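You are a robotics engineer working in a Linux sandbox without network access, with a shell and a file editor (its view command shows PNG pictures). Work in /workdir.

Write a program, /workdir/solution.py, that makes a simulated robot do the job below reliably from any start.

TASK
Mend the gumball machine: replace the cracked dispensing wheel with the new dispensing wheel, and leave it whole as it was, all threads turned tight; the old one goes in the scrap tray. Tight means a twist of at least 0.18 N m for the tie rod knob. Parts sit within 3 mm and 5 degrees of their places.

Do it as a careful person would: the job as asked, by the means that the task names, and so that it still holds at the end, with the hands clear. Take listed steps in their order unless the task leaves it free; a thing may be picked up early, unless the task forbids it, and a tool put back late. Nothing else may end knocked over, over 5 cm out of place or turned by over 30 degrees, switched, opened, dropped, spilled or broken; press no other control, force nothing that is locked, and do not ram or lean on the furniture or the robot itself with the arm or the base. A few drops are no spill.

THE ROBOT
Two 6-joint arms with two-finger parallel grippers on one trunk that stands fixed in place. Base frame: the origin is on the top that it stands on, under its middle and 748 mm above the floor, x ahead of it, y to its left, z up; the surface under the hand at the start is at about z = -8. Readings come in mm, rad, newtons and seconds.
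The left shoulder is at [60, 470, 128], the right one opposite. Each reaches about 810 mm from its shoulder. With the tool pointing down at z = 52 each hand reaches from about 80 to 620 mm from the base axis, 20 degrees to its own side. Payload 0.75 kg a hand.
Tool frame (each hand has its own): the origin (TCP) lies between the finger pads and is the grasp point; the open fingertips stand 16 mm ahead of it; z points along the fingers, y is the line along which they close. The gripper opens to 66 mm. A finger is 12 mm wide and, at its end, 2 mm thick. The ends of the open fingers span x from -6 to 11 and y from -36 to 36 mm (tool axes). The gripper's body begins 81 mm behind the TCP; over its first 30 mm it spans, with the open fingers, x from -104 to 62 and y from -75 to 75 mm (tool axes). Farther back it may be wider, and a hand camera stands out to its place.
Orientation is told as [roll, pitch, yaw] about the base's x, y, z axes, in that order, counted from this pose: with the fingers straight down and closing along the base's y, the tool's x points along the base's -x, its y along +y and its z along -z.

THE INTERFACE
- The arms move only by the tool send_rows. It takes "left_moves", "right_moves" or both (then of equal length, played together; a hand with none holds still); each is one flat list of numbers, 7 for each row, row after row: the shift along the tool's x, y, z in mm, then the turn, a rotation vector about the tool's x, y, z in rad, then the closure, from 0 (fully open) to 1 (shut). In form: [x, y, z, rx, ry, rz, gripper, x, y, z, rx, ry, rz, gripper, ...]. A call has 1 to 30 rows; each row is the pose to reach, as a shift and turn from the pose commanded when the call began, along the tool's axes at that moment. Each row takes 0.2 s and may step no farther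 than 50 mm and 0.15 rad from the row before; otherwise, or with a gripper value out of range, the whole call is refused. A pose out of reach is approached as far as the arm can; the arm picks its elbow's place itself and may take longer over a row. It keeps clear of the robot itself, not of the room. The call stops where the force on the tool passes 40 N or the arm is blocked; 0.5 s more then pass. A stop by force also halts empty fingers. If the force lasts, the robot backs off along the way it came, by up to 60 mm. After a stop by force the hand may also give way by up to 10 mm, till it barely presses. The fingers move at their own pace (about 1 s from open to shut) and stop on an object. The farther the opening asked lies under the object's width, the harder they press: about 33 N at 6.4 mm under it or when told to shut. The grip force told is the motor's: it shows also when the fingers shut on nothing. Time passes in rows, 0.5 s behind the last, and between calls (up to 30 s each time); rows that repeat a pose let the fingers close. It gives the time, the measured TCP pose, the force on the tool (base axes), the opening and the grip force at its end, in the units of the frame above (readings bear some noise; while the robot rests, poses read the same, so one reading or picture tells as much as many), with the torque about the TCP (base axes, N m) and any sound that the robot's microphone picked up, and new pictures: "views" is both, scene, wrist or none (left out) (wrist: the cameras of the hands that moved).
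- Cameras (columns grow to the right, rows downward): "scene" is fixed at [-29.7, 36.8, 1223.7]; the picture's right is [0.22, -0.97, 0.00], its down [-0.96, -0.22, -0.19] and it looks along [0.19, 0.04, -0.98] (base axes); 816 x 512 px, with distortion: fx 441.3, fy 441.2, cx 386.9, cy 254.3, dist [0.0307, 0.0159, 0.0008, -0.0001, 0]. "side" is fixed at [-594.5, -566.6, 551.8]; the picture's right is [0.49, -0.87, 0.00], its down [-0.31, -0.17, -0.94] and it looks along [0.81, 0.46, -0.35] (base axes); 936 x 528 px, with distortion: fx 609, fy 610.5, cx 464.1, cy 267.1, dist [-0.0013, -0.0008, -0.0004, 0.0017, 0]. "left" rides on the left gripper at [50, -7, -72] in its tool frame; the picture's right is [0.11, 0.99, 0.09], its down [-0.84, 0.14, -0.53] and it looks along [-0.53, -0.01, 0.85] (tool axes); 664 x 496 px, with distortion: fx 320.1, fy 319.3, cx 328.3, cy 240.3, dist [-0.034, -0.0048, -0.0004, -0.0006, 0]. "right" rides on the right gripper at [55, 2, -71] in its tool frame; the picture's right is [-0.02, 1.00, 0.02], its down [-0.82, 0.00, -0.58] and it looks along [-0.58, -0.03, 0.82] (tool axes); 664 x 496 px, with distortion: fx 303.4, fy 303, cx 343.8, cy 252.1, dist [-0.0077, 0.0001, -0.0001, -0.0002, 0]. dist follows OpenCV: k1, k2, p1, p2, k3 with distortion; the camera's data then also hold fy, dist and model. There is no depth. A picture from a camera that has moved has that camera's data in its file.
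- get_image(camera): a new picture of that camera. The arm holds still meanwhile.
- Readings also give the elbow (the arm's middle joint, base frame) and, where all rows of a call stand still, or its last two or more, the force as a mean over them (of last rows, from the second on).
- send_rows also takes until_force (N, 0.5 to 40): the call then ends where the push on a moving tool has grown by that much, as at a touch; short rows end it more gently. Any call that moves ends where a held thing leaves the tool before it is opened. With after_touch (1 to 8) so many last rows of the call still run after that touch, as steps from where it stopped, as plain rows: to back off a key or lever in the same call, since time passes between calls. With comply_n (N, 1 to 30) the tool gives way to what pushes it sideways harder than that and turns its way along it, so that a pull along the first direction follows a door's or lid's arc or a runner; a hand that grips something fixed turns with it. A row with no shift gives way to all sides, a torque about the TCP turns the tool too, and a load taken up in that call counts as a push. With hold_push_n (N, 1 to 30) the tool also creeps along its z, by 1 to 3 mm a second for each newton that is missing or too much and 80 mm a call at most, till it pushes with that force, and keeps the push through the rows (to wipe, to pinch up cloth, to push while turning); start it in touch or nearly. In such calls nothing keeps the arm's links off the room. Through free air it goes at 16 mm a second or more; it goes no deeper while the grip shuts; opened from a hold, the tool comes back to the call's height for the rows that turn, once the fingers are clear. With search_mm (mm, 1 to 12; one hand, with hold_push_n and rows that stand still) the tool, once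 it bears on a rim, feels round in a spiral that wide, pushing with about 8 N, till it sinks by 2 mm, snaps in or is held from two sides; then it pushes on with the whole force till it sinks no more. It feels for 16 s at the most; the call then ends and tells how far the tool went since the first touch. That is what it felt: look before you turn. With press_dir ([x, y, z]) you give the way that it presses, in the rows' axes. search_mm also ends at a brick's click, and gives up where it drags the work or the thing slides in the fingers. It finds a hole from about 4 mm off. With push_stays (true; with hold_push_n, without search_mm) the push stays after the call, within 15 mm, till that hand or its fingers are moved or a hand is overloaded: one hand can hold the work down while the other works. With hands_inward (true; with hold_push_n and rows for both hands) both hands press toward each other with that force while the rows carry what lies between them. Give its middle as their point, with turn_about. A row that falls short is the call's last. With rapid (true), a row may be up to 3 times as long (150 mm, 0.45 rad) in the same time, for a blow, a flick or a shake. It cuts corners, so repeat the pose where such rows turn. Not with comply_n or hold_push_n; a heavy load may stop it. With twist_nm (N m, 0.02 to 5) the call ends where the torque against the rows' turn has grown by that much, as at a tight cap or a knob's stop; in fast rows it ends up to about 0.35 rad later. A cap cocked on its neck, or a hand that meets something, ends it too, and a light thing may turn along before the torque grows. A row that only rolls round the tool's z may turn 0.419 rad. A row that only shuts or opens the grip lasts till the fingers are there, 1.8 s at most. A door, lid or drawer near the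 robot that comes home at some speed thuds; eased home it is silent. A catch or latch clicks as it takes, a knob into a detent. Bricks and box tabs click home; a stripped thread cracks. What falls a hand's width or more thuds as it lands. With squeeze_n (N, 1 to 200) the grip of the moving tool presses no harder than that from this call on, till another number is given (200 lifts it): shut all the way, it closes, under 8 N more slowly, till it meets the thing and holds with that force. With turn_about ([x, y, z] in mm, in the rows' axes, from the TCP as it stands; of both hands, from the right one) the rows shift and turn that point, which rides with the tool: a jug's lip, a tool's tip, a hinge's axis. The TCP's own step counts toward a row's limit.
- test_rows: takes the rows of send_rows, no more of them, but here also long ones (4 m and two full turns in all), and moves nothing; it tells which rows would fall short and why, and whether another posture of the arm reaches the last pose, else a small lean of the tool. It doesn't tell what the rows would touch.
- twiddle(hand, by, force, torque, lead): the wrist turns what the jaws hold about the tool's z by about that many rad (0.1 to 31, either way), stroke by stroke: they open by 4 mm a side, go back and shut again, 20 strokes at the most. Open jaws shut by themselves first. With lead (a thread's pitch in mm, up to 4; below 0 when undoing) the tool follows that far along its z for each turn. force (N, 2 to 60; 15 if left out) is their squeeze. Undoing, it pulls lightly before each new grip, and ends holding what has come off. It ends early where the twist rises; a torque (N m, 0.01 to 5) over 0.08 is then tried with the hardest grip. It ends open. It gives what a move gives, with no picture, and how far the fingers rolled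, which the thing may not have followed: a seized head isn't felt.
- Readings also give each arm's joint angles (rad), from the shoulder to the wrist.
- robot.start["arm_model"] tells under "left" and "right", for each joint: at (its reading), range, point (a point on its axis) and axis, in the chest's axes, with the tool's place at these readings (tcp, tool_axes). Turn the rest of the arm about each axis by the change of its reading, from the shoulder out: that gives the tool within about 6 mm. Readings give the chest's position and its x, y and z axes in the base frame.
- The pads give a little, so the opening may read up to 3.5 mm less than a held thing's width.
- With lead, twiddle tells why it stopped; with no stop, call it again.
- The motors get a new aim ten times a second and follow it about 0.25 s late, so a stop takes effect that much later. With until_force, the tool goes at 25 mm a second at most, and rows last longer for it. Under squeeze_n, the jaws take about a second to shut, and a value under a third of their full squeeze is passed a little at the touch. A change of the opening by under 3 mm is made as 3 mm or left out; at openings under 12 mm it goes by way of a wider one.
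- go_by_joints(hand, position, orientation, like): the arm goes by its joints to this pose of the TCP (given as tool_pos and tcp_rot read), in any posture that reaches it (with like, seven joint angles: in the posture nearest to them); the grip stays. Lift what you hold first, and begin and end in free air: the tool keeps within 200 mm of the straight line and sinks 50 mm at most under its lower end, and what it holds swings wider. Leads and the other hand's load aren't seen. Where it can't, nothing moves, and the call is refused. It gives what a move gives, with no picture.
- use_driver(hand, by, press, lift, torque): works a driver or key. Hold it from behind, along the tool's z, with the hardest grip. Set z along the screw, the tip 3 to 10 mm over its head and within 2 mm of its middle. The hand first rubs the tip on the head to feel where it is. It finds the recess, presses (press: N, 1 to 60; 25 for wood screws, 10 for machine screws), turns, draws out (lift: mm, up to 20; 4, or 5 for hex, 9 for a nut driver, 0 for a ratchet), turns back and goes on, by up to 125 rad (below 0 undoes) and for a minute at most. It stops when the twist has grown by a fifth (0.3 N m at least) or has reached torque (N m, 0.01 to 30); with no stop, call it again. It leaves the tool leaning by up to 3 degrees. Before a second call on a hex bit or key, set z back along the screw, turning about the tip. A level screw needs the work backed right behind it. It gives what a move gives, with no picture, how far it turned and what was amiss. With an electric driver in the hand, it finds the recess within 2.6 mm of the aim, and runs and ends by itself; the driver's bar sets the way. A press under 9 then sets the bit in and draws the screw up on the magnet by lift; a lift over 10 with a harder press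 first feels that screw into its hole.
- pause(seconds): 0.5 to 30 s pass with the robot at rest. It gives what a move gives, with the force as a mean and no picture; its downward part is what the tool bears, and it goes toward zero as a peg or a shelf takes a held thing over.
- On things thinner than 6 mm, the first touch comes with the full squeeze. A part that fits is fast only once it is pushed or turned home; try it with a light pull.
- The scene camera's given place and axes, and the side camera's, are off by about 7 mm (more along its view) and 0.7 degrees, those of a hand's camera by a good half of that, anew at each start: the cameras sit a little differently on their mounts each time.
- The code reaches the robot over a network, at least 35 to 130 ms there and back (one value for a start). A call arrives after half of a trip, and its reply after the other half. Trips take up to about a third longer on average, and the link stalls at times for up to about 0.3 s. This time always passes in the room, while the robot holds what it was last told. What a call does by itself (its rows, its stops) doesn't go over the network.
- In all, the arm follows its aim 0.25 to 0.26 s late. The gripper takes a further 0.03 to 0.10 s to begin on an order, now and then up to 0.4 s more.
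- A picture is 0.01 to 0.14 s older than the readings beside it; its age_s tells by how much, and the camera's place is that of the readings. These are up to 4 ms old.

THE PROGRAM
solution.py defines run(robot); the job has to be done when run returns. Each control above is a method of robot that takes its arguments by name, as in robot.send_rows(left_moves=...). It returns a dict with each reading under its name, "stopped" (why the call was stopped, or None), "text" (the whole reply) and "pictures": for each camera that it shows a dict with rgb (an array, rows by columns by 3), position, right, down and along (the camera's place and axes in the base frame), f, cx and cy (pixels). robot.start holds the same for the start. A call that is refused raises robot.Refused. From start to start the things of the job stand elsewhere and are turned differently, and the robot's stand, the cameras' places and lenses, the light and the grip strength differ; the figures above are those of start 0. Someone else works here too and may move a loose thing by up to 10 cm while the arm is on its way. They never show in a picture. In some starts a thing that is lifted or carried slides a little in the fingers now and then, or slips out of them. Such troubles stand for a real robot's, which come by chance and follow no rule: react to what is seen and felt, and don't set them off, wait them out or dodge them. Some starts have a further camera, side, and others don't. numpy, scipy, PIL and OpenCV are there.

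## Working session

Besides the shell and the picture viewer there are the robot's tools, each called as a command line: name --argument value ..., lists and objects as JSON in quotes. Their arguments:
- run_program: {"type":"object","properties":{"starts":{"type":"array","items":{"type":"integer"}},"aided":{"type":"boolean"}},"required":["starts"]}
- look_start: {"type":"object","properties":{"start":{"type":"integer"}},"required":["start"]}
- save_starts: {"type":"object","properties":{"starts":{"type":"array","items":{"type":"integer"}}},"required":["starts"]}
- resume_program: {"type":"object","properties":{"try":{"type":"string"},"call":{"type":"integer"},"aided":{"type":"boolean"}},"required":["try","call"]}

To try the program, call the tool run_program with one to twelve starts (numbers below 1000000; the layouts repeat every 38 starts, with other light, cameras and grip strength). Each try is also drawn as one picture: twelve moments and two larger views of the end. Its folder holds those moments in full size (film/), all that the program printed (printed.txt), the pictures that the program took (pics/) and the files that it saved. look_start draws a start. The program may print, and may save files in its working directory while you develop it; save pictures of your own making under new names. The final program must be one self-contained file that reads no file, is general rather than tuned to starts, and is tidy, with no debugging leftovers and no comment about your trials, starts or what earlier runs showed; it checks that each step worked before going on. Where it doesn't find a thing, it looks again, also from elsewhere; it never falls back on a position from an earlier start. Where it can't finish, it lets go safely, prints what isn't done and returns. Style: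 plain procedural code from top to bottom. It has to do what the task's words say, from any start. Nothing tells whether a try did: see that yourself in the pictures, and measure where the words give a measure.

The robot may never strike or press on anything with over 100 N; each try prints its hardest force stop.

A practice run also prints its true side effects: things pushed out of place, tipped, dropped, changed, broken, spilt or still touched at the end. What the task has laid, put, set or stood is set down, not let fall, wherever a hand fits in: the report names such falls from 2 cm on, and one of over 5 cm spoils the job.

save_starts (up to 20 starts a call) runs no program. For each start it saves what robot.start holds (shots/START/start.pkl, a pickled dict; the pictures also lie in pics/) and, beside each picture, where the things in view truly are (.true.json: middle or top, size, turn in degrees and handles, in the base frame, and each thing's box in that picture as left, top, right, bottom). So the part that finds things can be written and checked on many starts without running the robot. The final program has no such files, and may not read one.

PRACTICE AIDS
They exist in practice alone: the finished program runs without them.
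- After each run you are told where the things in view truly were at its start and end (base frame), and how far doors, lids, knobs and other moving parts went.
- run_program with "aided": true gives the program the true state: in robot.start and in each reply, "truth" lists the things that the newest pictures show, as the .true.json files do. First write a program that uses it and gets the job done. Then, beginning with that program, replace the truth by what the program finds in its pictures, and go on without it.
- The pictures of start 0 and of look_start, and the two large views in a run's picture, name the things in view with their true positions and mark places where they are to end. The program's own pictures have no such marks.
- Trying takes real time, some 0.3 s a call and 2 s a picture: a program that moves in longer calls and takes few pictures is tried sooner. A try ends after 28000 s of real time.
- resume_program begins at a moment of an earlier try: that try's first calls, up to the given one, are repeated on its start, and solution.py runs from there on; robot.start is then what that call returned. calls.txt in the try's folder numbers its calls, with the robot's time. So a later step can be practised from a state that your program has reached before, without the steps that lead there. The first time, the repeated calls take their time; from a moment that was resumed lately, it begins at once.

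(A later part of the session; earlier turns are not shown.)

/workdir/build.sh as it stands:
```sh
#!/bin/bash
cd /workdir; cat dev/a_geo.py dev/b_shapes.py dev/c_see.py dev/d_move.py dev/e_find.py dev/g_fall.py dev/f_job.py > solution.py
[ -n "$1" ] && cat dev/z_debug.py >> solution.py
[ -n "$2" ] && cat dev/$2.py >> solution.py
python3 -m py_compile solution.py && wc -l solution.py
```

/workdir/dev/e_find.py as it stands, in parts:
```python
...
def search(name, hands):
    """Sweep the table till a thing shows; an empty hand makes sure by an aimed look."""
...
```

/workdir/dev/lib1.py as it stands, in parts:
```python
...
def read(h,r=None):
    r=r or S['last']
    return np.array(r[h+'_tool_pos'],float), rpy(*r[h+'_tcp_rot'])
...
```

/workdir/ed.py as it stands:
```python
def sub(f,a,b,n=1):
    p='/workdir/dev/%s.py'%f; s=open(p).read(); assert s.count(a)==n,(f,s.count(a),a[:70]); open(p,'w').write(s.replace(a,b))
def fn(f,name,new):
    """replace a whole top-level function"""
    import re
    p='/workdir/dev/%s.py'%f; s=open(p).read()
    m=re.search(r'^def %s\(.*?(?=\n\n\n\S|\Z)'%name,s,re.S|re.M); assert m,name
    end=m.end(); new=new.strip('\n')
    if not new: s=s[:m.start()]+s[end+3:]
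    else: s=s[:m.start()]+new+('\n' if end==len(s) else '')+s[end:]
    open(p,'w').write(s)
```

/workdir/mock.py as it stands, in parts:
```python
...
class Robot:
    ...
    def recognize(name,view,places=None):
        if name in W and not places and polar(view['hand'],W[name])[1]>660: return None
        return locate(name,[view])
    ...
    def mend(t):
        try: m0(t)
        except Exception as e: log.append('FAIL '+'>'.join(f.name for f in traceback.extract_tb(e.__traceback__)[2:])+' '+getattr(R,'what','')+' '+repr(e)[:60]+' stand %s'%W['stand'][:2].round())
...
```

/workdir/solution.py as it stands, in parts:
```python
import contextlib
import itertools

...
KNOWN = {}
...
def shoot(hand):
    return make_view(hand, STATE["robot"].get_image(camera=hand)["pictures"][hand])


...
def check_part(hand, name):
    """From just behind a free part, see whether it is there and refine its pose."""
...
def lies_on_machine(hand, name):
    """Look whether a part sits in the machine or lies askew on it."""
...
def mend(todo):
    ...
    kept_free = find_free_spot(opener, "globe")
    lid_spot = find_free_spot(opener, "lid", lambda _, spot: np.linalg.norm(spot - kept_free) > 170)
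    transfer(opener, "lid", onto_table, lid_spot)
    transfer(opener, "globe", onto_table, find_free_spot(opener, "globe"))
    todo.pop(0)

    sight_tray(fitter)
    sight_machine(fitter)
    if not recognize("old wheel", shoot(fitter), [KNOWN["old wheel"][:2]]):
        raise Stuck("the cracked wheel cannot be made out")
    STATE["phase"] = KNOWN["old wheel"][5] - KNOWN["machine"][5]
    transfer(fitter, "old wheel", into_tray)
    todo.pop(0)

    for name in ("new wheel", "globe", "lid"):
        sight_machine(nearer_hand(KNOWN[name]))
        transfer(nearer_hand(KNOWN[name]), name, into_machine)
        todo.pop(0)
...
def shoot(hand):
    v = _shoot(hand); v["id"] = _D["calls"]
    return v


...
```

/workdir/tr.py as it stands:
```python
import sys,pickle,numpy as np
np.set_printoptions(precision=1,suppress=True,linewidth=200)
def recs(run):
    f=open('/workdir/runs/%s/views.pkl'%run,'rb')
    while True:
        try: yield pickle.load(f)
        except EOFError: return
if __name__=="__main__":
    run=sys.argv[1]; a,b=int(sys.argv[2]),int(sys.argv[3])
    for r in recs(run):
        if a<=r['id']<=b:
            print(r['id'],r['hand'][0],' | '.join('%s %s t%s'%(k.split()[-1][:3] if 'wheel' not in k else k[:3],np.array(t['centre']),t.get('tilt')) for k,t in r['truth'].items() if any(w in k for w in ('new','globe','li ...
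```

run_program --starts '[82,91,94,95,97,98,100,102,103,106,107,108]' --aided true

```text
start 82: the program ran to its end; ended at 615 s after 475 calls; force stops 0; side effects: none; picture: runs/035_start82/film.png
truly, at the start (base frame, mm): new dispensing wheel middle [64.0, -194.0, 11.0], turned -24.0 degrees; machine globe middle [200.0, 81.0, 143.0], turned -105.0 degrees; machine lid middle [200.0, 81.0, 200.0], turned -105.0 degrees; tie rod knob middle [200.0, 81.0, 164.0], turned -105.0 degrees; cracked dispensing wheel middle [200.0, 81.0, 91.0], turned -105.0 degrees; gum scrap top [228.0, -187.0, 0.0], turned -107.0 degrees; machine body middle [196.0, 82.0, 53.0], turned -105.0 degrees; machine leaflet middle [488.0, -89.0, 120.0], turned -99.0 degrees; scrap tray middle [228.0, -187.0, 13.0], turned -107.0 degrees
truly, at the end (base frame, mm): new dispensing wheel middle [202.0, 82.0, 91.0], turned 15.0 degrees; machine globe middle [201.0, 82.0, 143.0], turned -104.0 degrees; machine lid middle [201.0, 81.0, 200.0], turned -102.0 degrees; tie rod knob middle [201.0, 82.0, 164.0], turned -59.0 degrees; cracked dispensing wheel middle [228.0, -188.0, 14.0], turned -120.0 degrees; gum scrap top [228.0, -187.0, 0.0], turned -107.0 degrees; scrap tray middle [228.0, -187.0, 13.0], turned -107.0 degrees; machine body middle [197.0, 83.0, 53.0], turned -104.0 degrees
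The machine is mended.

start 91: the program ran to its end; ended at 612 s after 456 calls; force stops 0; side effects: none; picture: runs/035_start91/film.png
truly, at the start (base frame, mm): new dispensing wheel middle [100.0, -312.0, 13.0], turned -18.0 degrees; machine globe middle [193.0, -19.0, 151.0], turned -86.0 degrees; machine lid middle [193.0, -19.0, 211.0], turned -86.0 degrees; tie rod knob middle [193.0, -19.0, 174.0], turned -86.0 degrees; cracked dispensing wheel middle [193.0, -19.0, 98.0], turned -86.0 degrees; gum scrap top [250.0, -305.0, 2.0], turned -84.0 degrees; machine leaflet middle [494.0, -288.0, 141.0], turned -72.0 degrees; scrap tray middle [250.0, -305.0, 16.0], turned -84.0 degrees; machine body middle [188.0, -19.0, 57.0], turned -86.0 degrees
truly, at the end (base frame, mm): new dispensing wheel middle [188.0, -13.0, 98.0], turned 27.0 degrees; machine globe middle [188.0, -12.0, 151.0], turned -93.0 degrees; machine lid middle [188.0, -12.0, 211.0], turned -93.0 degrees; tie rod knob middle [187.0, -13.0, 174.0], turned 136.0 degrees; cracked dispensing wheel middle [250.0, -305.0, 17.0], turned -120.0 degrees; gum scrap top [250.0, -305.0, 2.0], turned -84.0 degrees; scrap tray middle [250.0, -305.0, 16.0], turned -84.0 degrees; machine body middle [183.0, -13.0, 57.0], turned -92.0 degrees; machine leaflet middle [494.0, -288.0, 141.0], turned -72.0 degrees
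The machine is mended.

start 94: the program ran to its end; ended at 646 s after 474 calls; force stops 0; side effects: none; picture: runs/035_start94/film.png
truly, at the start (base frame, mm): new dispensing wheel middle [52.0, -177.0, 14.0], turned 152.0 degrees; machine globe middle [199.0, -15.0, 162.0], turned -99.0 degrees; machine lid middle [199.0, -15.0, 225.0], turned -99.0 degrees; tie rod knob middle [199.0, -15.0, 186.0], turned -99.0 degrees; cracked dispensing wheel middle [199.0, -15.0, 104.0], turned -99.0 degrees; gum scrap top [203.0, -188.0, 3.0], turned -88.0 degrees; machine leaflet middle [501.0, -277.0, 138.0], turned -87.0 degrees; scrap tray middle [203.0, -188.0, 17.0], turned -88.0 degrees; machine body middle [194.0, -14.0, 61.0], turned -99.0 degrees
truly, at the end (base frame, mm): new dispensing wheel middle [199.0, -14.0, 104.0], turned 140.0 degrees; machine globe middle [199.0, -14.0, 162.0], turned -98.0 degrees; machine lid middle [199.0, -13.0, 225.0], turned -97.0 degrees; tie rod knob middle [199.0, -14.0, 186.0], turned 142.0 degrees; cracked dispensing wheel middle [204.0, -185.0, 18.0], turned -108.0 degrees; gum scrap top [203.0, -188.0, 3.0], turned -88.0 degrees; scrap tray middle [203.0, -188.0, 17.0], turned -88.0 degrees; machine body middle [194.0, -14.0, 61.0], turned -99.0 degrees
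The machine is mended.

start 95: the program ran to its end; ended at 634 s after 487 calls; force stops 0; side effects: none; picture: runs/035_start95/film.png
truly, at the start (base frame, mm): new dispensing wheel middle [46.0, -164.0, 9.0], turned 178.0 degrees; machine globe middle [160.0, 10.0, 151.0], turned -79.0 degrees; machine lid middle [160.0, 10.0, 213.0], turned -79.0 degrees; tie rod knob middle [160.0, 10.0, 174.0], turned -79.0 degrees; cracked dispensing wheel middle [160.0, 10.0, 95.0], turned -79.0 degrees; gum scrap top [174.0, -266.0, -2.0], turned -89.0 degrees; machine leaflet middle [471.0, -270.0, 136.0], turned -86.0 degrees; scrap tray middle [174.0, -266.0, 12.0], turned -89.0 degrees
truly, at the end (base frame, mm): new dispensing wheel middle [163.0, 11.0, 95.0], turned 161.0 degrees; machine globe middle [162.0, 11.0, 151.0], turned -79.0 degrees; machine lid middle [162.0, 10.0, 213.0], turned -77.0 degrees; tie rod knob middle [162.0, 10.0, 174.0], turned 26.0 degrees; cracked dispensing wheel middle [176.0, -265.0, 13.0], turned -101.0 degrees; gum scrap top [174.0, -266.0, -2.0], turned -89.0 degrees; scrap tray middle [174.0, -266.0, 12.0], turned -89.0 degrees; machine body middle [157.0, 9.0, 54.0], turned -79.0 degrees; machine leaflet middle [471.0, -270.0, 136.0], turned -86.0 degrees
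The lid slipped out of the fingers.
The old wheel slipped out of the fingers.
The machine is mended.

start 97: the program ran to its end; ended at 632 s after 473 calls; force stops 0; side effects: none; picture: runs/035_start97/film.png
truly, at the start (base frame, mm): new dispensing wheel middle [72.0, -291.0, 12.0], turned -24.0 degrees; machine globe middle [143.0, -14.0, 147.0], turned -88.0 degrees; machine lid middle [143.0, -14.0, 205.0], turned -88.0 degrees; tie rod knob middle [143.0, -14.0, 169.0], turned -88.0 degrees; cracked dispensing wheel middle [142.0, -14.0, 94.0], turned -88.0 degrees; gum scrap top [187.0, -292.0, 2.0], turned -91.0 degrees; machine leaflet middle [447.0, -317.0, 121.0], turned -91.0 degrees; scrap tray middle [187.0, -292.0, 15.0], turned -91.0 degrees
truly, at the end (base frame, mm): new dispensing wheel middle [140.0, -11.0, 94.0], turned -90.0 degrees; machine globe middle [141.0, -12.0, 147.0], turned -89.0 degrees; machine lid middle [141.0, -11.0, 205.0], turned -94.0 degrees; tie rod knob middle [141.0, -11.0, 169.0], turned -156.0 degrees; cracked dispensing wheel middle [187.0, -293.0, 16.0], turned -110.0 degrees; gum scrap top [188.0, -292.0, 2.0], turned -91.0 degrees; scrap tray middle [188.0, -292.0, 15.0], turned -91.0 degrees; machine body middle [136.0, -11.0, 55.0], turned -90.0 degrees; machine leaflet middle [447.0, -317.0, 121.0], turned -91.0 degrees
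The machine is mended.

start 98: the program ran to its end; ended at 648 s after 485 calls; force stops 0; side effects: none; picture: runs/035_start98/film.png
truly, at the start (base frame, mm): new dispensing wheel middle [16.0, -198.0, 8.0], turned 101.0 degrees; machine globe middle [172.0, -2.0, 149.0], turned -97.0 degrees; machine lid middle [172.0, -2.0, 210.0], turned -97.0 degrees; tie rod knob middle [172.0, -2.0, 172.0], turned -97.0 degrees; cracked dispensing wheel middle [172.0, -2.0, 94.0], turned -97.0 degrees; gum scrap top [210.0, -261.0, -2.0], turned -82.0 degrees; scrap tray middle [210.0, -261.0, 12.0], turned -82.0 degrees; machine leaflet middle [489.0, -163.0, 136.0], turned -105.0 degrees
truly, at the end (base frame, mm): new dispensing wheel middle [168.0, 2.0, 94.0], turned 21.0 degrees; machine globe middle [169.0, 2.0, 149.0], turned -101.0 degrees; machine lid middle [168.0, 2.0, 209.0], turned -97.0 degrees; tie rod knob middle [168.0, 1.0, 172.0], turned -161.0 degrees; cracked dispensing wheel middle [211.0, -260.0, 13.0], turned -119.0 degrees; gum scrap top [210.0, -261.0, -2.0], turned -82.0 degrees; scrap tray middle [210.0, -261.0, 12.0], turned -82.0 degrees; machine body middle [163.0, 2.0, 53.0], turned -100.0 degrees
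The machine is mended.

start 100: the program ran to its end; ended at 610 s after 465 calls; force stops 0; side effects: none; picture: runs/035_start100/film.png
truly, at the start (base frame, mm): new dispensing wheel middle [28.0, -198.0, 14.0], turned 142.0 degrees; machine globe middle [147.0, 17.0, 162.0], turned -81.0 degrees; machine lid middle [147.0, 17.0, 226.0], turned -81.0 degrees; tie rod knob middle [147.0, 17.0, 186.0], turned -81.0 degrees; cracked dispensing wheel middle [147.0, 17.0, 105.0], turned -81.0 degrees; gum scrap top [181.0, -259.0, 3.0], turned -82.0 degrees; machine leaflet middle [432.0, -221.0, 125.0], turned -97.0 degrees; scrap tray middle [181.0, -259.0, 17.0], turned -82.0 degrees
truly, at the end (base frame, mm): new dispensing wheel middle [146.0, 18.0, 105.0], turned 158.0 degrees; machine globe middle [146.0, 18.0, 162.0], turned -81.0 degrees; machine lid middle [146.0, 17.0, 226.0], turned -83.0 degrees; tie rod knob middle [146.0, 17.0, 186.0], turned -119.0 degrees; cracked dispensing wheel middle [180.0, -245.0, 19.0], turned -100.0 degrees; gum scrap top [181.0, -259.0, 3.0], turned -82.0 degrees; scrap tray middle [181.0, -259.0, 17.0], turned -82.0 degrees; machine body middle [141.0, 17.0, 62.0], turned -81.0 degrees; machine leaflet middle [432.0, -221.0, 125.0], turned -97.0 degrees
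The machine is mended.

start 102: the program ran to its end; ended at 622 s after 472 calls; force stops 0; side effects: none; picture: runs/035_start102/film.png
truly, at the start (base frame, mm): new dispensing wheel middle [27.0, -274.0, 8.0], turned -14.0 degrees; machine globe middle [167.0, -33.0, 143.0], turned -95.0 degrees; machine lid middle [167.0, -33.0, 202.0], turned -95.0 degrees; tie rod knob middle [167.0, -33.0, 165.0], turned -95.0 degrees; cracked dispensing wheel middle [167.0, -33.0, 90.0], turned -95.0 degrees; gum scrap top [212.0, -304.0, -3.0], turned -94.0 degrees; machine leaflet middle [452.0, -318.0, 126.0], turned -88.0 degrees; scrap tray middle [212.0, -304.0, 11.0], turned -94.0 degrees
truly, at the end (base frame, mm): new dispensing wheel middle [167.0, -32.0, 90.0], turned 25.0 degrees; machine globe middle [167.0, -33.0, 143.0], turned -96.0 degrees; machine lid middle [167.0, -32.0, 202.0], turned -95.0 degrees; tie rod knob middle [167.0, -33.0, 165.0], turned -14.0 degrees; cracked dispensing wheel middle [213.0, -303.0, 12.0], turned -119.0 degrees; gum scrap top [212.0, -304.0, -3.0], turned -94.0 degrees; scrap tray middle [212.0, -304.0, 11.0], turned -94.0 degrees; machine body middle [162.0, -32.0, 51.0], turned -96.0 degrees; machine leaflet middle [452.0, -318.0, 126.0], turned -88.0 degrees
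The machine is mended.

start 103: the program ran to its end; ended at 588 s after 466 calls; force stops 0; side effects: none; picture: runs/035_start103/film.png
truly, at the start (base frame, mm): new dispensing wheel middle [39.0, -129.0, 9.0], turned -6.0 degrees; machine globe middle [175.0, 16.0, 140.0], turned -76.0 degrees; machine lid middle [175.0, 16.0, 197.0], turned -76.0 degrees; tie rod knob middle [175.0, 16.0, 162.0], turned -76.0 degrees; cracked dispensing wheel middle [175.0, 16.0, 89.0], turned -76.0 degrees; gum scrap top [205.0, -250.0, 0.0], turned -82.0 degrees; machine leaflet middle [465.0, -117.0, 135.0], turned -97.0 degrees; scrap tray middle [205.0, -250.0, 14.0], turned -82.0 degrees; machine body middle [171.0, 15.0, 51.0], turned -76.0 degrees
truly, at the end (base frame, mm): new dispensing wheel middle [180.0, 14.0, 89.0], turned 43.0 degrees; machine globe middle [180.0, 13.0, 140.0], turned -77.0 degrees; machine lid middle [180.0, 14.0, 197.0], turned -79.0 degrees; tie rod knob middle [180.0, 14.0, 162.0], turned -46.0 degrees; cracked dispensing wheel middle [205.0, -250.0, 14.0], turned -90.0 degrees; gum scrap top [205.0, -250.0, 0.0], turned -82.0 degrees; scrap tray middle [205.0, -250.0, 14.0], turned -82.0 degrees; machine body middle [175.0, 13.0, 51.0], turned -77.0 degrees
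The machine is mended.

start 106: the program ran to its end; ended at 620 s after 476 calls; force stops 0; side effects: none; picture: runs/035_start106/film.png
truly, at the start (base frame, mm): new dispensing wheel middle [49.0, -235.0, 10.0], turned -169.0 degrees; machine globe middle [190.0, -42.0, 144.0], turned -79.0 degrees; machine lid middle [190.0, -42.0, 202.0], turned -79.0 degrees; tie rod knob middle [190.0, -42.0, 166.0], turned -79.0 degrees; cracked dispensing wheel middle [190.0, -42.0, 92.0], turned -79.0 degrees; gum scrap top [225.0, -309.0, 0.0], turned -76.0 degrees; scrap tray middle [225.0, -309.0, 14.0], turned -76.0 degrees; machine leaflet middle [498.0, -242.0, 131.0], turned -82.0 degrees; machine body middle [186.0, -42.0, 53.0], turned -79.0 degrees
truly, at the end (base frame, mm): new dispensing wheel middle [186.0, -37.0, 92.0], turned 152.0 degrees; machine globe middle [185.0, -36.0, 144.0], turned -87.0 degrees; machine lid middle [185.0, -36.0, 202.0], turned -90.0 degrees; tie rod knob middle [185.0, -37.0, 166.0], turned 43.0 degrees; cracked dispensing wheel middle [225.0, -309.0, 14.0], turned -110.0 degrees; gum scrap top [225.0, -309.0, 0.0], turned -76.0 degrees; scrap tray middle [225.0, -309.0, 14.0], turned -76.0 degrees; machine body middle [180.0, -38.0, 53.0], turned -88.0 degrees
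The machine is mended.

start 107: the program ran to its end; ended at 623 s after 468 calls; force stops 0; side effects: none; picture: runs/035_start107/film.png
truly, at the start (base frame, mm): new dispensing wheel middle [5.0, -159.0, 7.0], turned 57.0 degrees; machine globe middle [194.0, 56.0, 137.0], turned -88.0 degrees; machine lid middle [194.0, 56.0, 193.0], turned -88.0 degrees; tie rod knob middle [194.0, 56.0, 158.0], turned -88.0 degrees; cracked dispensing wheel middle [193.0, 56.0, 86.0], turned -88.0 degrees; gum scrap top [174.0, -127.0, -3.0], turned 175.0 degrees; machine body middle [189.0, 56.0, 48.0], turned -88.0 degrees; scrap tray middle [174.0, -127.0, 10.0], turned 175.0 degrees; machine leaflet middle [560.0, -123.0, 125.0], turned -89.0 degrees
truly, at the end (base frame, mm): new dispensing wheel middle [193.0, 57.0, 86.0], turned 32.0 degrees; machine globe middle [194.0, 56.0, 137.0], turned -89.0 degrees; machine lid middle [194.0, 56.0, 193.0], turned -87.0 degrees; tie rod knob middle [193.0, 57.0, 158.0], turned 145.0 degrees; cracked dispensing wheel middle [174.0, -126.0, 11.0], turned -88.0 degrees; gum scrap top [174.0, -127.0, -3.0], turned 175.0 degrees; scrap tray middle [174.0, -127.0, 10.0], turned 175.0 degrees; machine body middle [188.0, 57.0, 48.0], turned -89.0 degrees
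The machine is mended.

start 108: the program ran to its end; ended at 638 s after 479 calls; force stops 0; side effects: none; picture: runs/035_start108/film.png
truly, at the start (base frame, mm): new dispensing wheel middle [-3.0, -144.0, 8.0], turned 167.0 degrees; machine globe middle [173.0, 74.0, 154.0], turned -99.0 degrees; machine lid middle [173.0, 74.0, 217.0], turned -99.0 degrees; tie rod knob middle [173.0, 74.0, 178.0], turned -99.0 degrees; cracked dispensing wheel middle [173.0, 74.0, 97.0], turned -99.0 degrees; gum scrap top [214.0, -219.0, -4.0], turned -98.0 degrees; scrap tray middle [214.0, -219.0, 8.0], turned -98.0 degrees
truly, at the end (base frame, mm): new dispensing wheel middle [173.0, 74.0, 97.0], turned 142.0 degrees; machine globe middle [174.0, 75.0, 154.0], turned -103.0 degrees; machine lid middle [173.0, 74.0, 217.0], turned -95.0 degrees; tie rod knob middle [173.0, 74.0, 178.0], turned 31.0 degrees; cracked dispensing wheel middle [214.0, -218.0, 11.0], turned -120.0 degrees; gum scrap top [214.0, -219.0, -4.0], turned -98.0 degrees; scrap tray middle [214.0, -219.0, 8.0], turned -98.0 degrees; machine body middle [168.0, 74.0, 54.0], turned -99.0 degrees
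The machine is mended.
```

```bash
cd /workdir; python3 st.py 035 | cut -c1-250; cat > walk.py <<'EOF'
import tr,sys,re,numpy as np
for run in sys.argv[1:]:
    L=open('/workdir/runs/%s/log.txt'%run).read().split('\n')
    ph=[(int(m[1]),m[2]+(m[3] or '')) for l in L for m in [re.search(r'#(\d+) +(unscrew|screw_in|tighten|transfer|rod_is_free)\(\w+ ?([a-z]{3})?',l)] if m]
    out=[];last=None;lp=None
    for r in tr.recs(run):
        t=r['truth'].get('machine body')
        if not t: continue
        cur=np.r_[t['centre'][:2],t['yaw']]
        if last is None: last=first=cur
        if np.abs(cur-last).max()>1.5:
            p=([n for i,n in ph if i<r['id']] or ['cal'])[-1]
            out.append('%s#%d(%d,%d,%d)'%((p if p!=lp else '',r['id'])+tuple(cur-first))); last=cur; lp=p
    print(run[9:],' '.join(out))
EOF
python3 walk.py $(cd runs; ls -d 035_* 032_*); grep -rh "goal" start0/pics/*.json shots/0/pics/*.true.json | head -5
```

```text
82 t615.0 F15 ?w?w?t?n?s free rod:S lid:T glo:T old:Y<old#250 0.47> new:M<new#285 x>(0) glo:M(1) lid:M(-0) rod:M(-20)(1) notfree tight0.33
91 t612.1 F16 ?w?w?t?n?s free rod:S lid:T glo:T old:Y<old#223 x> new:M<new#254 x>(0) glo:M(1) lid:M(-1) rod:M(-21)(-1)<rod#370 0.60> notfree tight0.34
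94 t646.4 F20 ?w?w?t?n?s free rod:S lid:T glo:T old:Y<old#234 0.48> new:M<new#267 0.49>(1) glo:M(0) lid:M(-0) rod:M<rod#362 0.62><rod#362 0.59><rod#362 0.59>(-18)(-0) notfree tight0.36
95 t633.7 F14 ?w?w?t?n?s free rod:S lid:TAGAIN?l glo:T old:AGAIN old:Y<old#261 x> new:M<new#291 x>(0) glo:M(1) lid:M<lid#354 0.49>(-0) rod:M(-15)(0)<rod#408 0.47> notfree tight0.32
97 t631.5 F16 ?w?w?t?n?s free rod:S lid:T glo:T old:Y<old#233 0.50> new:M(1) glo:M(1) lid:M(1) rod:M(-20)(0)<rod#381 0.50> notfree tight0.35
98 t648.0 F14 ?w?w?t?n?s free rod:S lid:T glo:T old:Y<old#242 0.45> new:M<new#273 x>(0) glo:M(0) lid:M(-0) rod:M(-17)(-0) notfree tight0.36
100 t609.7 F16 ?w?w?t?n?s<sta#49 x> free rod:S lid:T glo:T old:Y new:M(1) glo:M(1) lid:M<glo#327 x>(-1) rod:M(-16)(-0)<rod#380 x> notfree tight0.34
102 t622.0 F19 ?w?w?t?n?s free rod:S lid:T glo:T old:Y<old#245 0.47> new:M(0) glo:M<glo#303 x>(1) lid:M(-1) rod:M(-17)(-0)<rod#387 0.62> notfree tight0.34
103 t587.8 F15 ?w?w?t?n?s free rod:S lid:T glo:T old:Y new:M<new#266 0.52>(1) glo:M<glo#291 0.55>(1) lid:M(1) rod:M(-17)(-1)<rod#380 0.55> notfree tight0.36
106 t620.4 F13 ?w?w?t?n?s free rod:S lid:T glo:T old:Y new:M<new#282 0.46>(1) glo:M(1) lid:M(0) rod:M(-18)(-0)<rod#396 0.64> notfree tight0.37
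107 t623.3 F19 ?w?w?t?n?s free rod:S lid:T glo:T old:Y new:M<new#268 0.45>(1) glo:M(1) lid:M(7)(0) rod:M<rod#362 0.56>(-17)(-1)<rod#384 0.59> notfree tight0.32
108 t638.0 F15 ?w?w?t?n?s free rod:S lid:T glo:T old:Y<old#236 x> new:M<new#273 x>(0) glo:M(1) lid:M(-1) rod:M(-20)(-0) notfree tight0.37
76 transferrod#432(2,0,0)
77 unscrew#70(1,1,2) screw_in#392(1,1,4)
79 rod_is_free#140(1,-3,0)
80 
82 unscrew#76(1,1,2)
83 rod_is_free#141(1,-3,-1) transferrod#397(-1,-2,0)
85 transferrod#386(-2,1,-1)
86 rod_is_free#140(-2,1,-1) #452(-2,3,-2)
87 
88 screw_in#418(-1,2,-1)
90 
96 
100 
102 
103 rod_is_free#138(3,-2,1) screw_in#405(4,-1,-1)
106 rod_is_free#438(-2,1,-1) tighten#463(-7,6,-7) #475(-6,4,-9)
107 
108 
82 
91 screw_in#393(-2,2,-2) rod_is_free#415(-4,5,-5)
94 
95 rod_is_free#142(2,0,0)
97 transferrod#381(-1,2,0) rod_is_free#450(-2,3,-2)
98 tighten#472(-4,4,-3)
```

```bash
cd /workdir && ls runs/035_start106 runs/035_start106/film | head -30; python3 -c "
from PIL import Image
im=Image.open('runs/035_start106/film.png'); im.crop((0,600,1280,1000)).save('pics/c.png')"; sed -n '/#438 /,/#476 /p' runs/035_start106/log.txt | grep -v "settle\|grip_knob" | cut -c1-175 | head -48
```

```text
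runs/035_start106:
calls.txt
film
film.png
log.txt
pics
printed.txt
solution.py
views.pkl

runs/035_start106/film:
00_0s.png
01_23s.png
02_62s.png
03_85s.png
04_110s.png
05_142s.png
06_202s.png
07_257s.png
08_323s.png
09_400s.png
10_554s.png
11_620s.png
 563.4 #438      locate(lid v438  20 0.45) -> sight(0.96 n55) [191.0 -37.3 189.5 | 0.0 0.0 10.8 | 0.872 1.00 1.00] ERR [ 2.   2.7 -0.2] yaw -83.0 tilt 0
 564.3 #439        . r n1 P[193.5 -39.3 238.3] h-2.81 l0.01 F[-1.1, -1.6, 0.1] T[0.06, 0.01, -0.05] gap 42.0 gf 0 
 565.1 #440        . r n1 P[190.9 -37.5 237.7] h-2.80 l0.01 F[-0.6, 0.1, 1.8] T[-0.08, -0.03, 0.0] gap 42.0 gf 0 
 565.9 #441      . r n1 P[190.4 -38.  238.1] h-2.80 l0.01 F[-0.5, 0.2, -0.2] T[-0.06, 0.0, -0.09] gap 42.0 gf 0 
 566.9 #442      . r n1 P[191.3 -37.9 237.8] h-2.80 l0.01 F[0.4, -2.8, -1.2] T[0.01, -0.05, 0.02] gap 26.0 gf 33 
 570.5 #443    . r n15 P[189.5 -37.3 237.1] h-0.90 l0.00 F[-1.0, 1.1, 0.4] T[0.04, 0.08, 0.09] gap 26.0 gf 33 
 571.5 #444    . r n1 P[190.  -37.4 237.1] h-0.91 l0.01 F[-0.7, -0.8, -0.6] T[0.01, 0.02, 0.08] gap 42.0 gf 0 
 574.2 #445      . r n11 P[190.7 -37.6 236.4] h-2.82 l0.01 F[0.3, -1.5, -1.7] T[0.07, -0.04, -0.05] gap 42.0 gf 0 
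 574.2 #446      locate(lid v446  20 0.45) -> sight(0.96 n56) [191.3 -37.2 189.5 | 0.0 0.0 10.8 | 0.872 1.00 1.00] ERR [ 2.3  2.8 -0.3] yaw -83.0 tilt 0
 575.5 #447      . r n1 P[191.4 -37.5 236. ] h-2.82 l0.01 F[2.2, 3.1, 4.9] T[0.15, 0.14, -0.03] gap 26.0 gf 34 
 579.1 #448    . r n15 P[189.4 -37.1 235.3] h-0.91 l0.00 F[1.0, 2.5, 1.0] T[-0.18, 0.29, 0.09] gap 26.0 gf 33 
 580.1 #449    . r n1 P[189.9 -37.3 235.2] h-0.92 l0.00 F[0.0, 1.1, 0.9] T[-0.01, 0.05, 0.06] gap 42.0 gf 0 
 583.1 #450      . r n12 P[190.7 -37.4 235.4] h-2.82 l0.01 F[0.8, 0.4, 0.7] T[0.0, 0.02, -0.06] gap 42.0 gf 0 
 583.1 #451      locate(lid v451  20 0.45) -> sight(0.98 n54) [191.1 -37.1 189.5 | 0.0 0.0 10.8 | 0.872 1.00 1.00] ERR [ 2.1  2.9 -0.3] yaw -83.0 tilt 0
 584.8 #452      . r n1 P[190.5 -38.3 235.1] h-2.81 l0.01 F[0.8, 3.1, 6.5] T[-0.28, 0.05, -0.03] gap 26.0 gf 33 
 591.3 #453    . r n30 P[190.  -37.9 234.4] h-0.91 l0.00 F[0.3, -0.6, 0.4] T[-0.18, 0.16, 0.11] gap 26.0 gf 33 
 592.3 #454    . r n1 P[190.5 -38.1 234.4] h-0.92 l0.00 F[0.4, -1.8, -0.8] T[0.04, 0.02, 0.1] gap 42.0 gf 0 
 595.1 #455      . r n11 P[190.4 -38.6 234.6] h-2.82 l0.01 F[-0.8, -3.0, -1.1] T[0.01, 0.03, -0.01] gap 42.0 gf 0 
 595.1 #456      locate(lid v456  20 0.45) -> sight(0.98 n57) [190.8 -37.3 189.5 | 0.0 0.0 10.8 | 0.872 1.00 1.00] ERR [ 1.8  2.7 -0.3] yaw -83.0 tilt 0
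 596.0 #457        . r n1 P[190.7 -36.3 235.7] h-2.79 l0.00 F[-2.7, -5.6, -3.1] T[0.04, -0.04, -0.07] gap 42.0 gf 0 
 596.8 #458      . r n1 P[190.8 -34.3 235.5] h-2.79 l0.01 F[0.7, 3.5, 2.7] T[-0.03, -0.04, -0.06] gap 42.0 gf 0 
 597.9 #459      . r n1 P[192.  -36.7 235.4] h-2.78 l0.00 F[0.9, -0.9, 0.1] T[0.13, -0.02, -0.11] gap 26.0 gf 33 
 604.1 #460    . r n30 P[184.5 -34.6 234.6] h0.87 l0.00 F[0.0, 0.2, 0.9] T[0.08, 0.14, -0.27] gap 26.0 gf 33 !! ['stopped in row 19 (right hand): the torque grew by the amount
 605.0 #461    . r n1 P[184.2 -35.7 234.8] h0.88 l0.01 F[-2.0, -4.4, -2.6] T[0.02, -0.06, -0.09] gap 42.0 gf 0 
 605.0 #461    tighten(right)
 606.6 #462        . r n5 P[185.  -34.  234.8] h2.48 l0.01 F[0.1, 2.8, 2.3] T[-0.03, -0.01, -0.06] gap 42.0 gf 0 
 606.6 #463        locate(lid v463  20 0.45) -> sight(1.00 n58) [186.0 -33.3 189.3 | 0.0 0.0 10.8 | 0.872 1.00 1.00] ERR [ 2.   1.7 -0.5] yaw -89.0 tilt 0
 608.1 #464        . r n1 P[185.  -33.9 234.7] h2.49 l0.01 F[2.1, 2.9, 0.3] T[-0.02, -0.07, 0.05] gap 26.0 gf 33 
 608.9 #465      . r n1 P[185.  -33.9 234.7] h2.44 l0.00 F[-0.2, 1.0, 1.4] T[0.0, 0.1, 0.34] gap 26.0 gf 33 
 609.8 #466      . r n1 P[184.8 -33.8 234.7] h2.39 l0.01 F[1.1, 3.0, -0.5] T[0.05, -0.05, 0.37] gap 26.0 gf 33 
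 610.6 #467      . r n1 P[185.2 -34.1 234.8] h2.33 l0.00 F[1.9, -1.2, 0.3] T[0.14, -0.06, 0.4] gap 26.0 gf 33 
 611.4 #468      . r n1 P[185.3 -34.2 234.8] h2.27 l0.00 F[2.1, 1.5, -0.2] T[-0.08, -0.08, 0.41] gap 26.0 gf 33 
 612.2 #469      . r n1 P[185.4 -34.1 234.8] h2.21 l0.00 F[1.2, -0.8, 0.5] T[0.08, -0.06, 0.28] gap 26.0 gf 33 
 612.9 #470      . r n1 P[185.4 -34.3 234.8] h2.16 l0.00 F[1.7, 2.1, 0.0] T[-0.07, -0.05, 0.48] gap 26.0 gf 33 
 613.7 #471      . r n1 P[185.3 -34.  234.8] h2.09 l0.00 F[2.0, 1.5, -0.4] T[-0.05, -0.03, 0.5] gap 26.0 gf 33 
 614.7 #472      . r n1 P[185.  -35.1 234.9] h2.08 l0.00 F[0.1, -0.2, -0.4] T[0.03, -0.06, 0.06] gap 42.0 gf 0 
 614.7 #472    tighten -> 0.37 
 615.9 #473    . r n3 P[184.5 -34.4 234.9] h1.28 l0.01 F[-1.4, -2.0, -1.2] T[0.03, -0.03, 0.03] gap 42.0 gf 0 
 617.2 #474    . r n4 P[168.8 -86.8 242.2] h1.27 l0.01 F[2.3, 4.9, 2.3] T[-0.08, -0.01, 0.06] gap 42.0 gf 0 
 617.2 #475    locate(lid v475  20 0.45) -> sight(0.91 n32) [186.6 -35.0 189.9 | 0.0 0.0 10.9 | 0.872 1.00 1.00] ERR [1.6 1.  0.1] yaw -90.0 tilt 0
 617.2 #475    locate(rod v475  20 0.45) -> sight(0.94 n112) [185.7 -36.5 233.7 | 0.0 0.0 10.9 | 0.872 1.00 1.00] ERR [0.7 0.5 0.5] yaw 43.0 tilt 0
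 617.2 #475  screw_in -> True 
 617.2 #475  travel(right P[ 111.2 -302.7  330. ] h1.27 l0.12)
 620.4 #476    . r n10 P[ 108.7 -306.6  329.7] h1.27 l0.13 F[1.1, 1.0, 2.7] T[0.11, 0.01, 0.12] gap 66.0 gf 0 
```

View /workdir/pics/c.png

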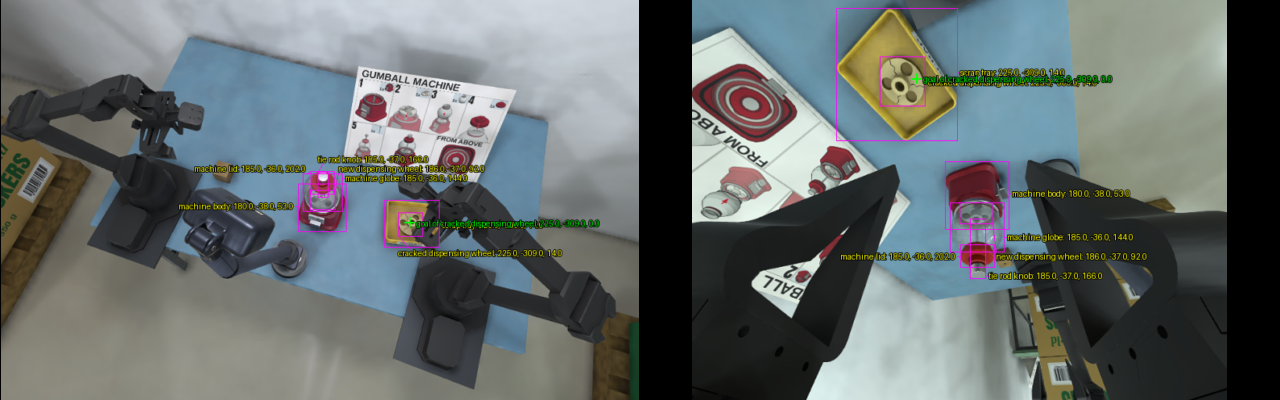

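```bash
cd /workdir && cat > p12.py <<'EOF'
from ed import *
sub('a_geo','import contextlib\n','''"""Mend the gumball machine: swap its cracked dispensing wheel for the new one and screw it together again.

The hands' cameras find every thing by fitting its outline to the pictures' edges. The machine itself serves
as the pattern from which the errors of the joints and of the cameras are learnt. mend() lists the stages.
"""
import contextlib
''')
sub('f_job','''    if not recognize("old wheel", shoot(fitter), [KNOWN["old wheel"][:2]]):
''','''    if not (check_part(fitter, "old wheel") or lies_on_machine(fitter, "old wheel")):
''')
EOF
python3 p12.py; ./build.sh; awk 'length>120{print FILENAME": "FNR}' solution.py; grep -n -i "truth\|debug\|open(\|pickle\|trial\|earlier" solution.py; sed -n '/^def skew_of/,/^def backed/p;/^def check_part/,/^def foot_of/p' solution.py; python3 mock.py 2 8 0 3 20 | cut -c1-150
```

```text
1632 solution.py
def skew_of(part):
    """A part's tilt as a turn vector, or no turn if it stands about upright."""
    return np.r_[pack(part)[3:5], 0] * (part[2, 2] < np.cos(0.1))


def grasp_pose(name, part, heading, steeper=0.0):
    ledge, _, lean = GRASPS[name]
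    axes = turn(skew_of(part)) @ hand_axes(heading, lean - steeper, np.pi * (name == "rod"))
    return frame(apply(part, (ledge * KNOWN["machine"][6] + 11) * UP) - axes @ [4, 0, 10], axes)


def backed(pose, back, up):
def check_part(hand, name):
    """From just behind a free part, see whether it is there and refine its pose."""
    view = shoot(hand)
    if name == "rod" and name in STATE["stack"]:
        return follow_lid(view) and locate(name, [view], [2, 2, 5], 20, 0.45)
    if name == "rod" or skew_of(pose_of(name)).any():
        return locate(name, [view], [4, 4, 3, 0.04, 0.04], 20, 0.35)
    return recognize(name, view, [KNOWN[name][:2]])


def take(hand, name):
    """Grip a part. Tells whether it was there."""
    width = GRASPS[name][1] * KNOWN[name][6]
    for _ in range(6):
        approach, before = choose_approach(hand, name), KNOWN[name].copy()
        STATE["grip"][hand] = max(0.0, 1 - (width + 22) / 66)
        travel(hand, way_off(grasp_pose(name, pose_of(name), *approach))[1])
        if not check_part(hand, name):
            return False
        change = np.abs(KNOWN[name] - before)
        if change[:2].max() > 12 or (change[5] > 0.25 and name not in STATE["stack"]):
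            continue
        pose = grasp_pose(name, pose_of(name), *approach)
        settle(hand, way_off(pose)[0], 2.0)
        settle(hand, pose, 1.1, 5.0)
        STATE["width"] = set_gap(hand, 0)
        if abs(STATE["width"] - width) < 3:
            STATE["held"][name] = hand, np.linalg.inv(tool(hand))
            STATE["origin"] = KNOWN[name].copy(), way_out(name)
            return True
        set_gap(hand, width + 22)
        move(hand, *way_off(pose), step=10)
    raise Stuck("the %s cannot be gripped" % name)


def lies_on_machine(hand, name):
    """Look whether a part sits in the machine or lies askew on it."""
    KNOWN[name][:5] = *seat_of(name), 0, 0
    sight_machine(hand)
    views = look_at(hand, apply(scaled_pose(name), GRASPS[name][0] * UP), 190, 0, 0.45)
    if name == "rod" or not views:
        return check_part(hand, name)
    wheel = name.endswith("wheel")
    guesses = [KNOWN[name] + np.r_[aside * level(way) + rise * UP, tilt * level(way + np.pi / 2)[:2], yaw, 0, 0, 0]
               for aside, rise, tilt in ((2, 0, 0), (8, 5, -0.17), (22, 12, 0), (15, 25, 0.4))
               for way in ANY_YAW[::6] for yaw in ((0, 0.7, -0.7) if wheel else [0])]
    return try_guesses(name, views[0], guesses, [15, 15, 8, 0.2, 0.2, 0.5 * wheel], 0.66)


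def find_again(hand, name):
    """Look for a part that is not where it was believed, and return the hand that is to take it."""
    if name in STATE["stack"]:
        if lies_on_machine(hand, name):
            return hand
        STATE["stack"].remove(name)
    if name == "rod":
        KNOWN[name][:5] = *stand_seat(), 0, 0
        return hand
    if name == "globe":
        stand_globe_up(hand)
    else:
        search_table(name, [hand], KNOWN[name][6])
    hand = nearer_hand(KNOWN["tray" if name == "old wheel" else name])
    sight_machine(hand)
    return hand


def foot_of(name):
0 t317 rod -0.3 | @380,140 | @100,160 | lid -0.0 | @380,140 | glo -0.0 | old 0.0 | new 0.3 | glo 0.0 | lid 0.3 | rod -1.1
3 t305 rod 0.5 | @300,-160 | @100,-180 | lid -0.0 | @300,-160 | glo 0.0 | old -0.0 | new -0.1 | glo 0.0 | lid -0.5 | rod 1.7
20 t298 rod -0.5 | @340,180 | @120,200 | lid -0.0 | @340,180 | glo -0.0 | old 0.0 | new 0.0 | glo -0.0 | lid -0.3 | rod -1.4
```

```bash
cd /workdir && wc -l solution.py && grep -n -i -E "truth|debug|pickle|open\(" solution.py | head; md5sum solution.py
```

```text
1632 solution.py
ff35794171eca600b89d7f6ecd81c54d  solution.py
```

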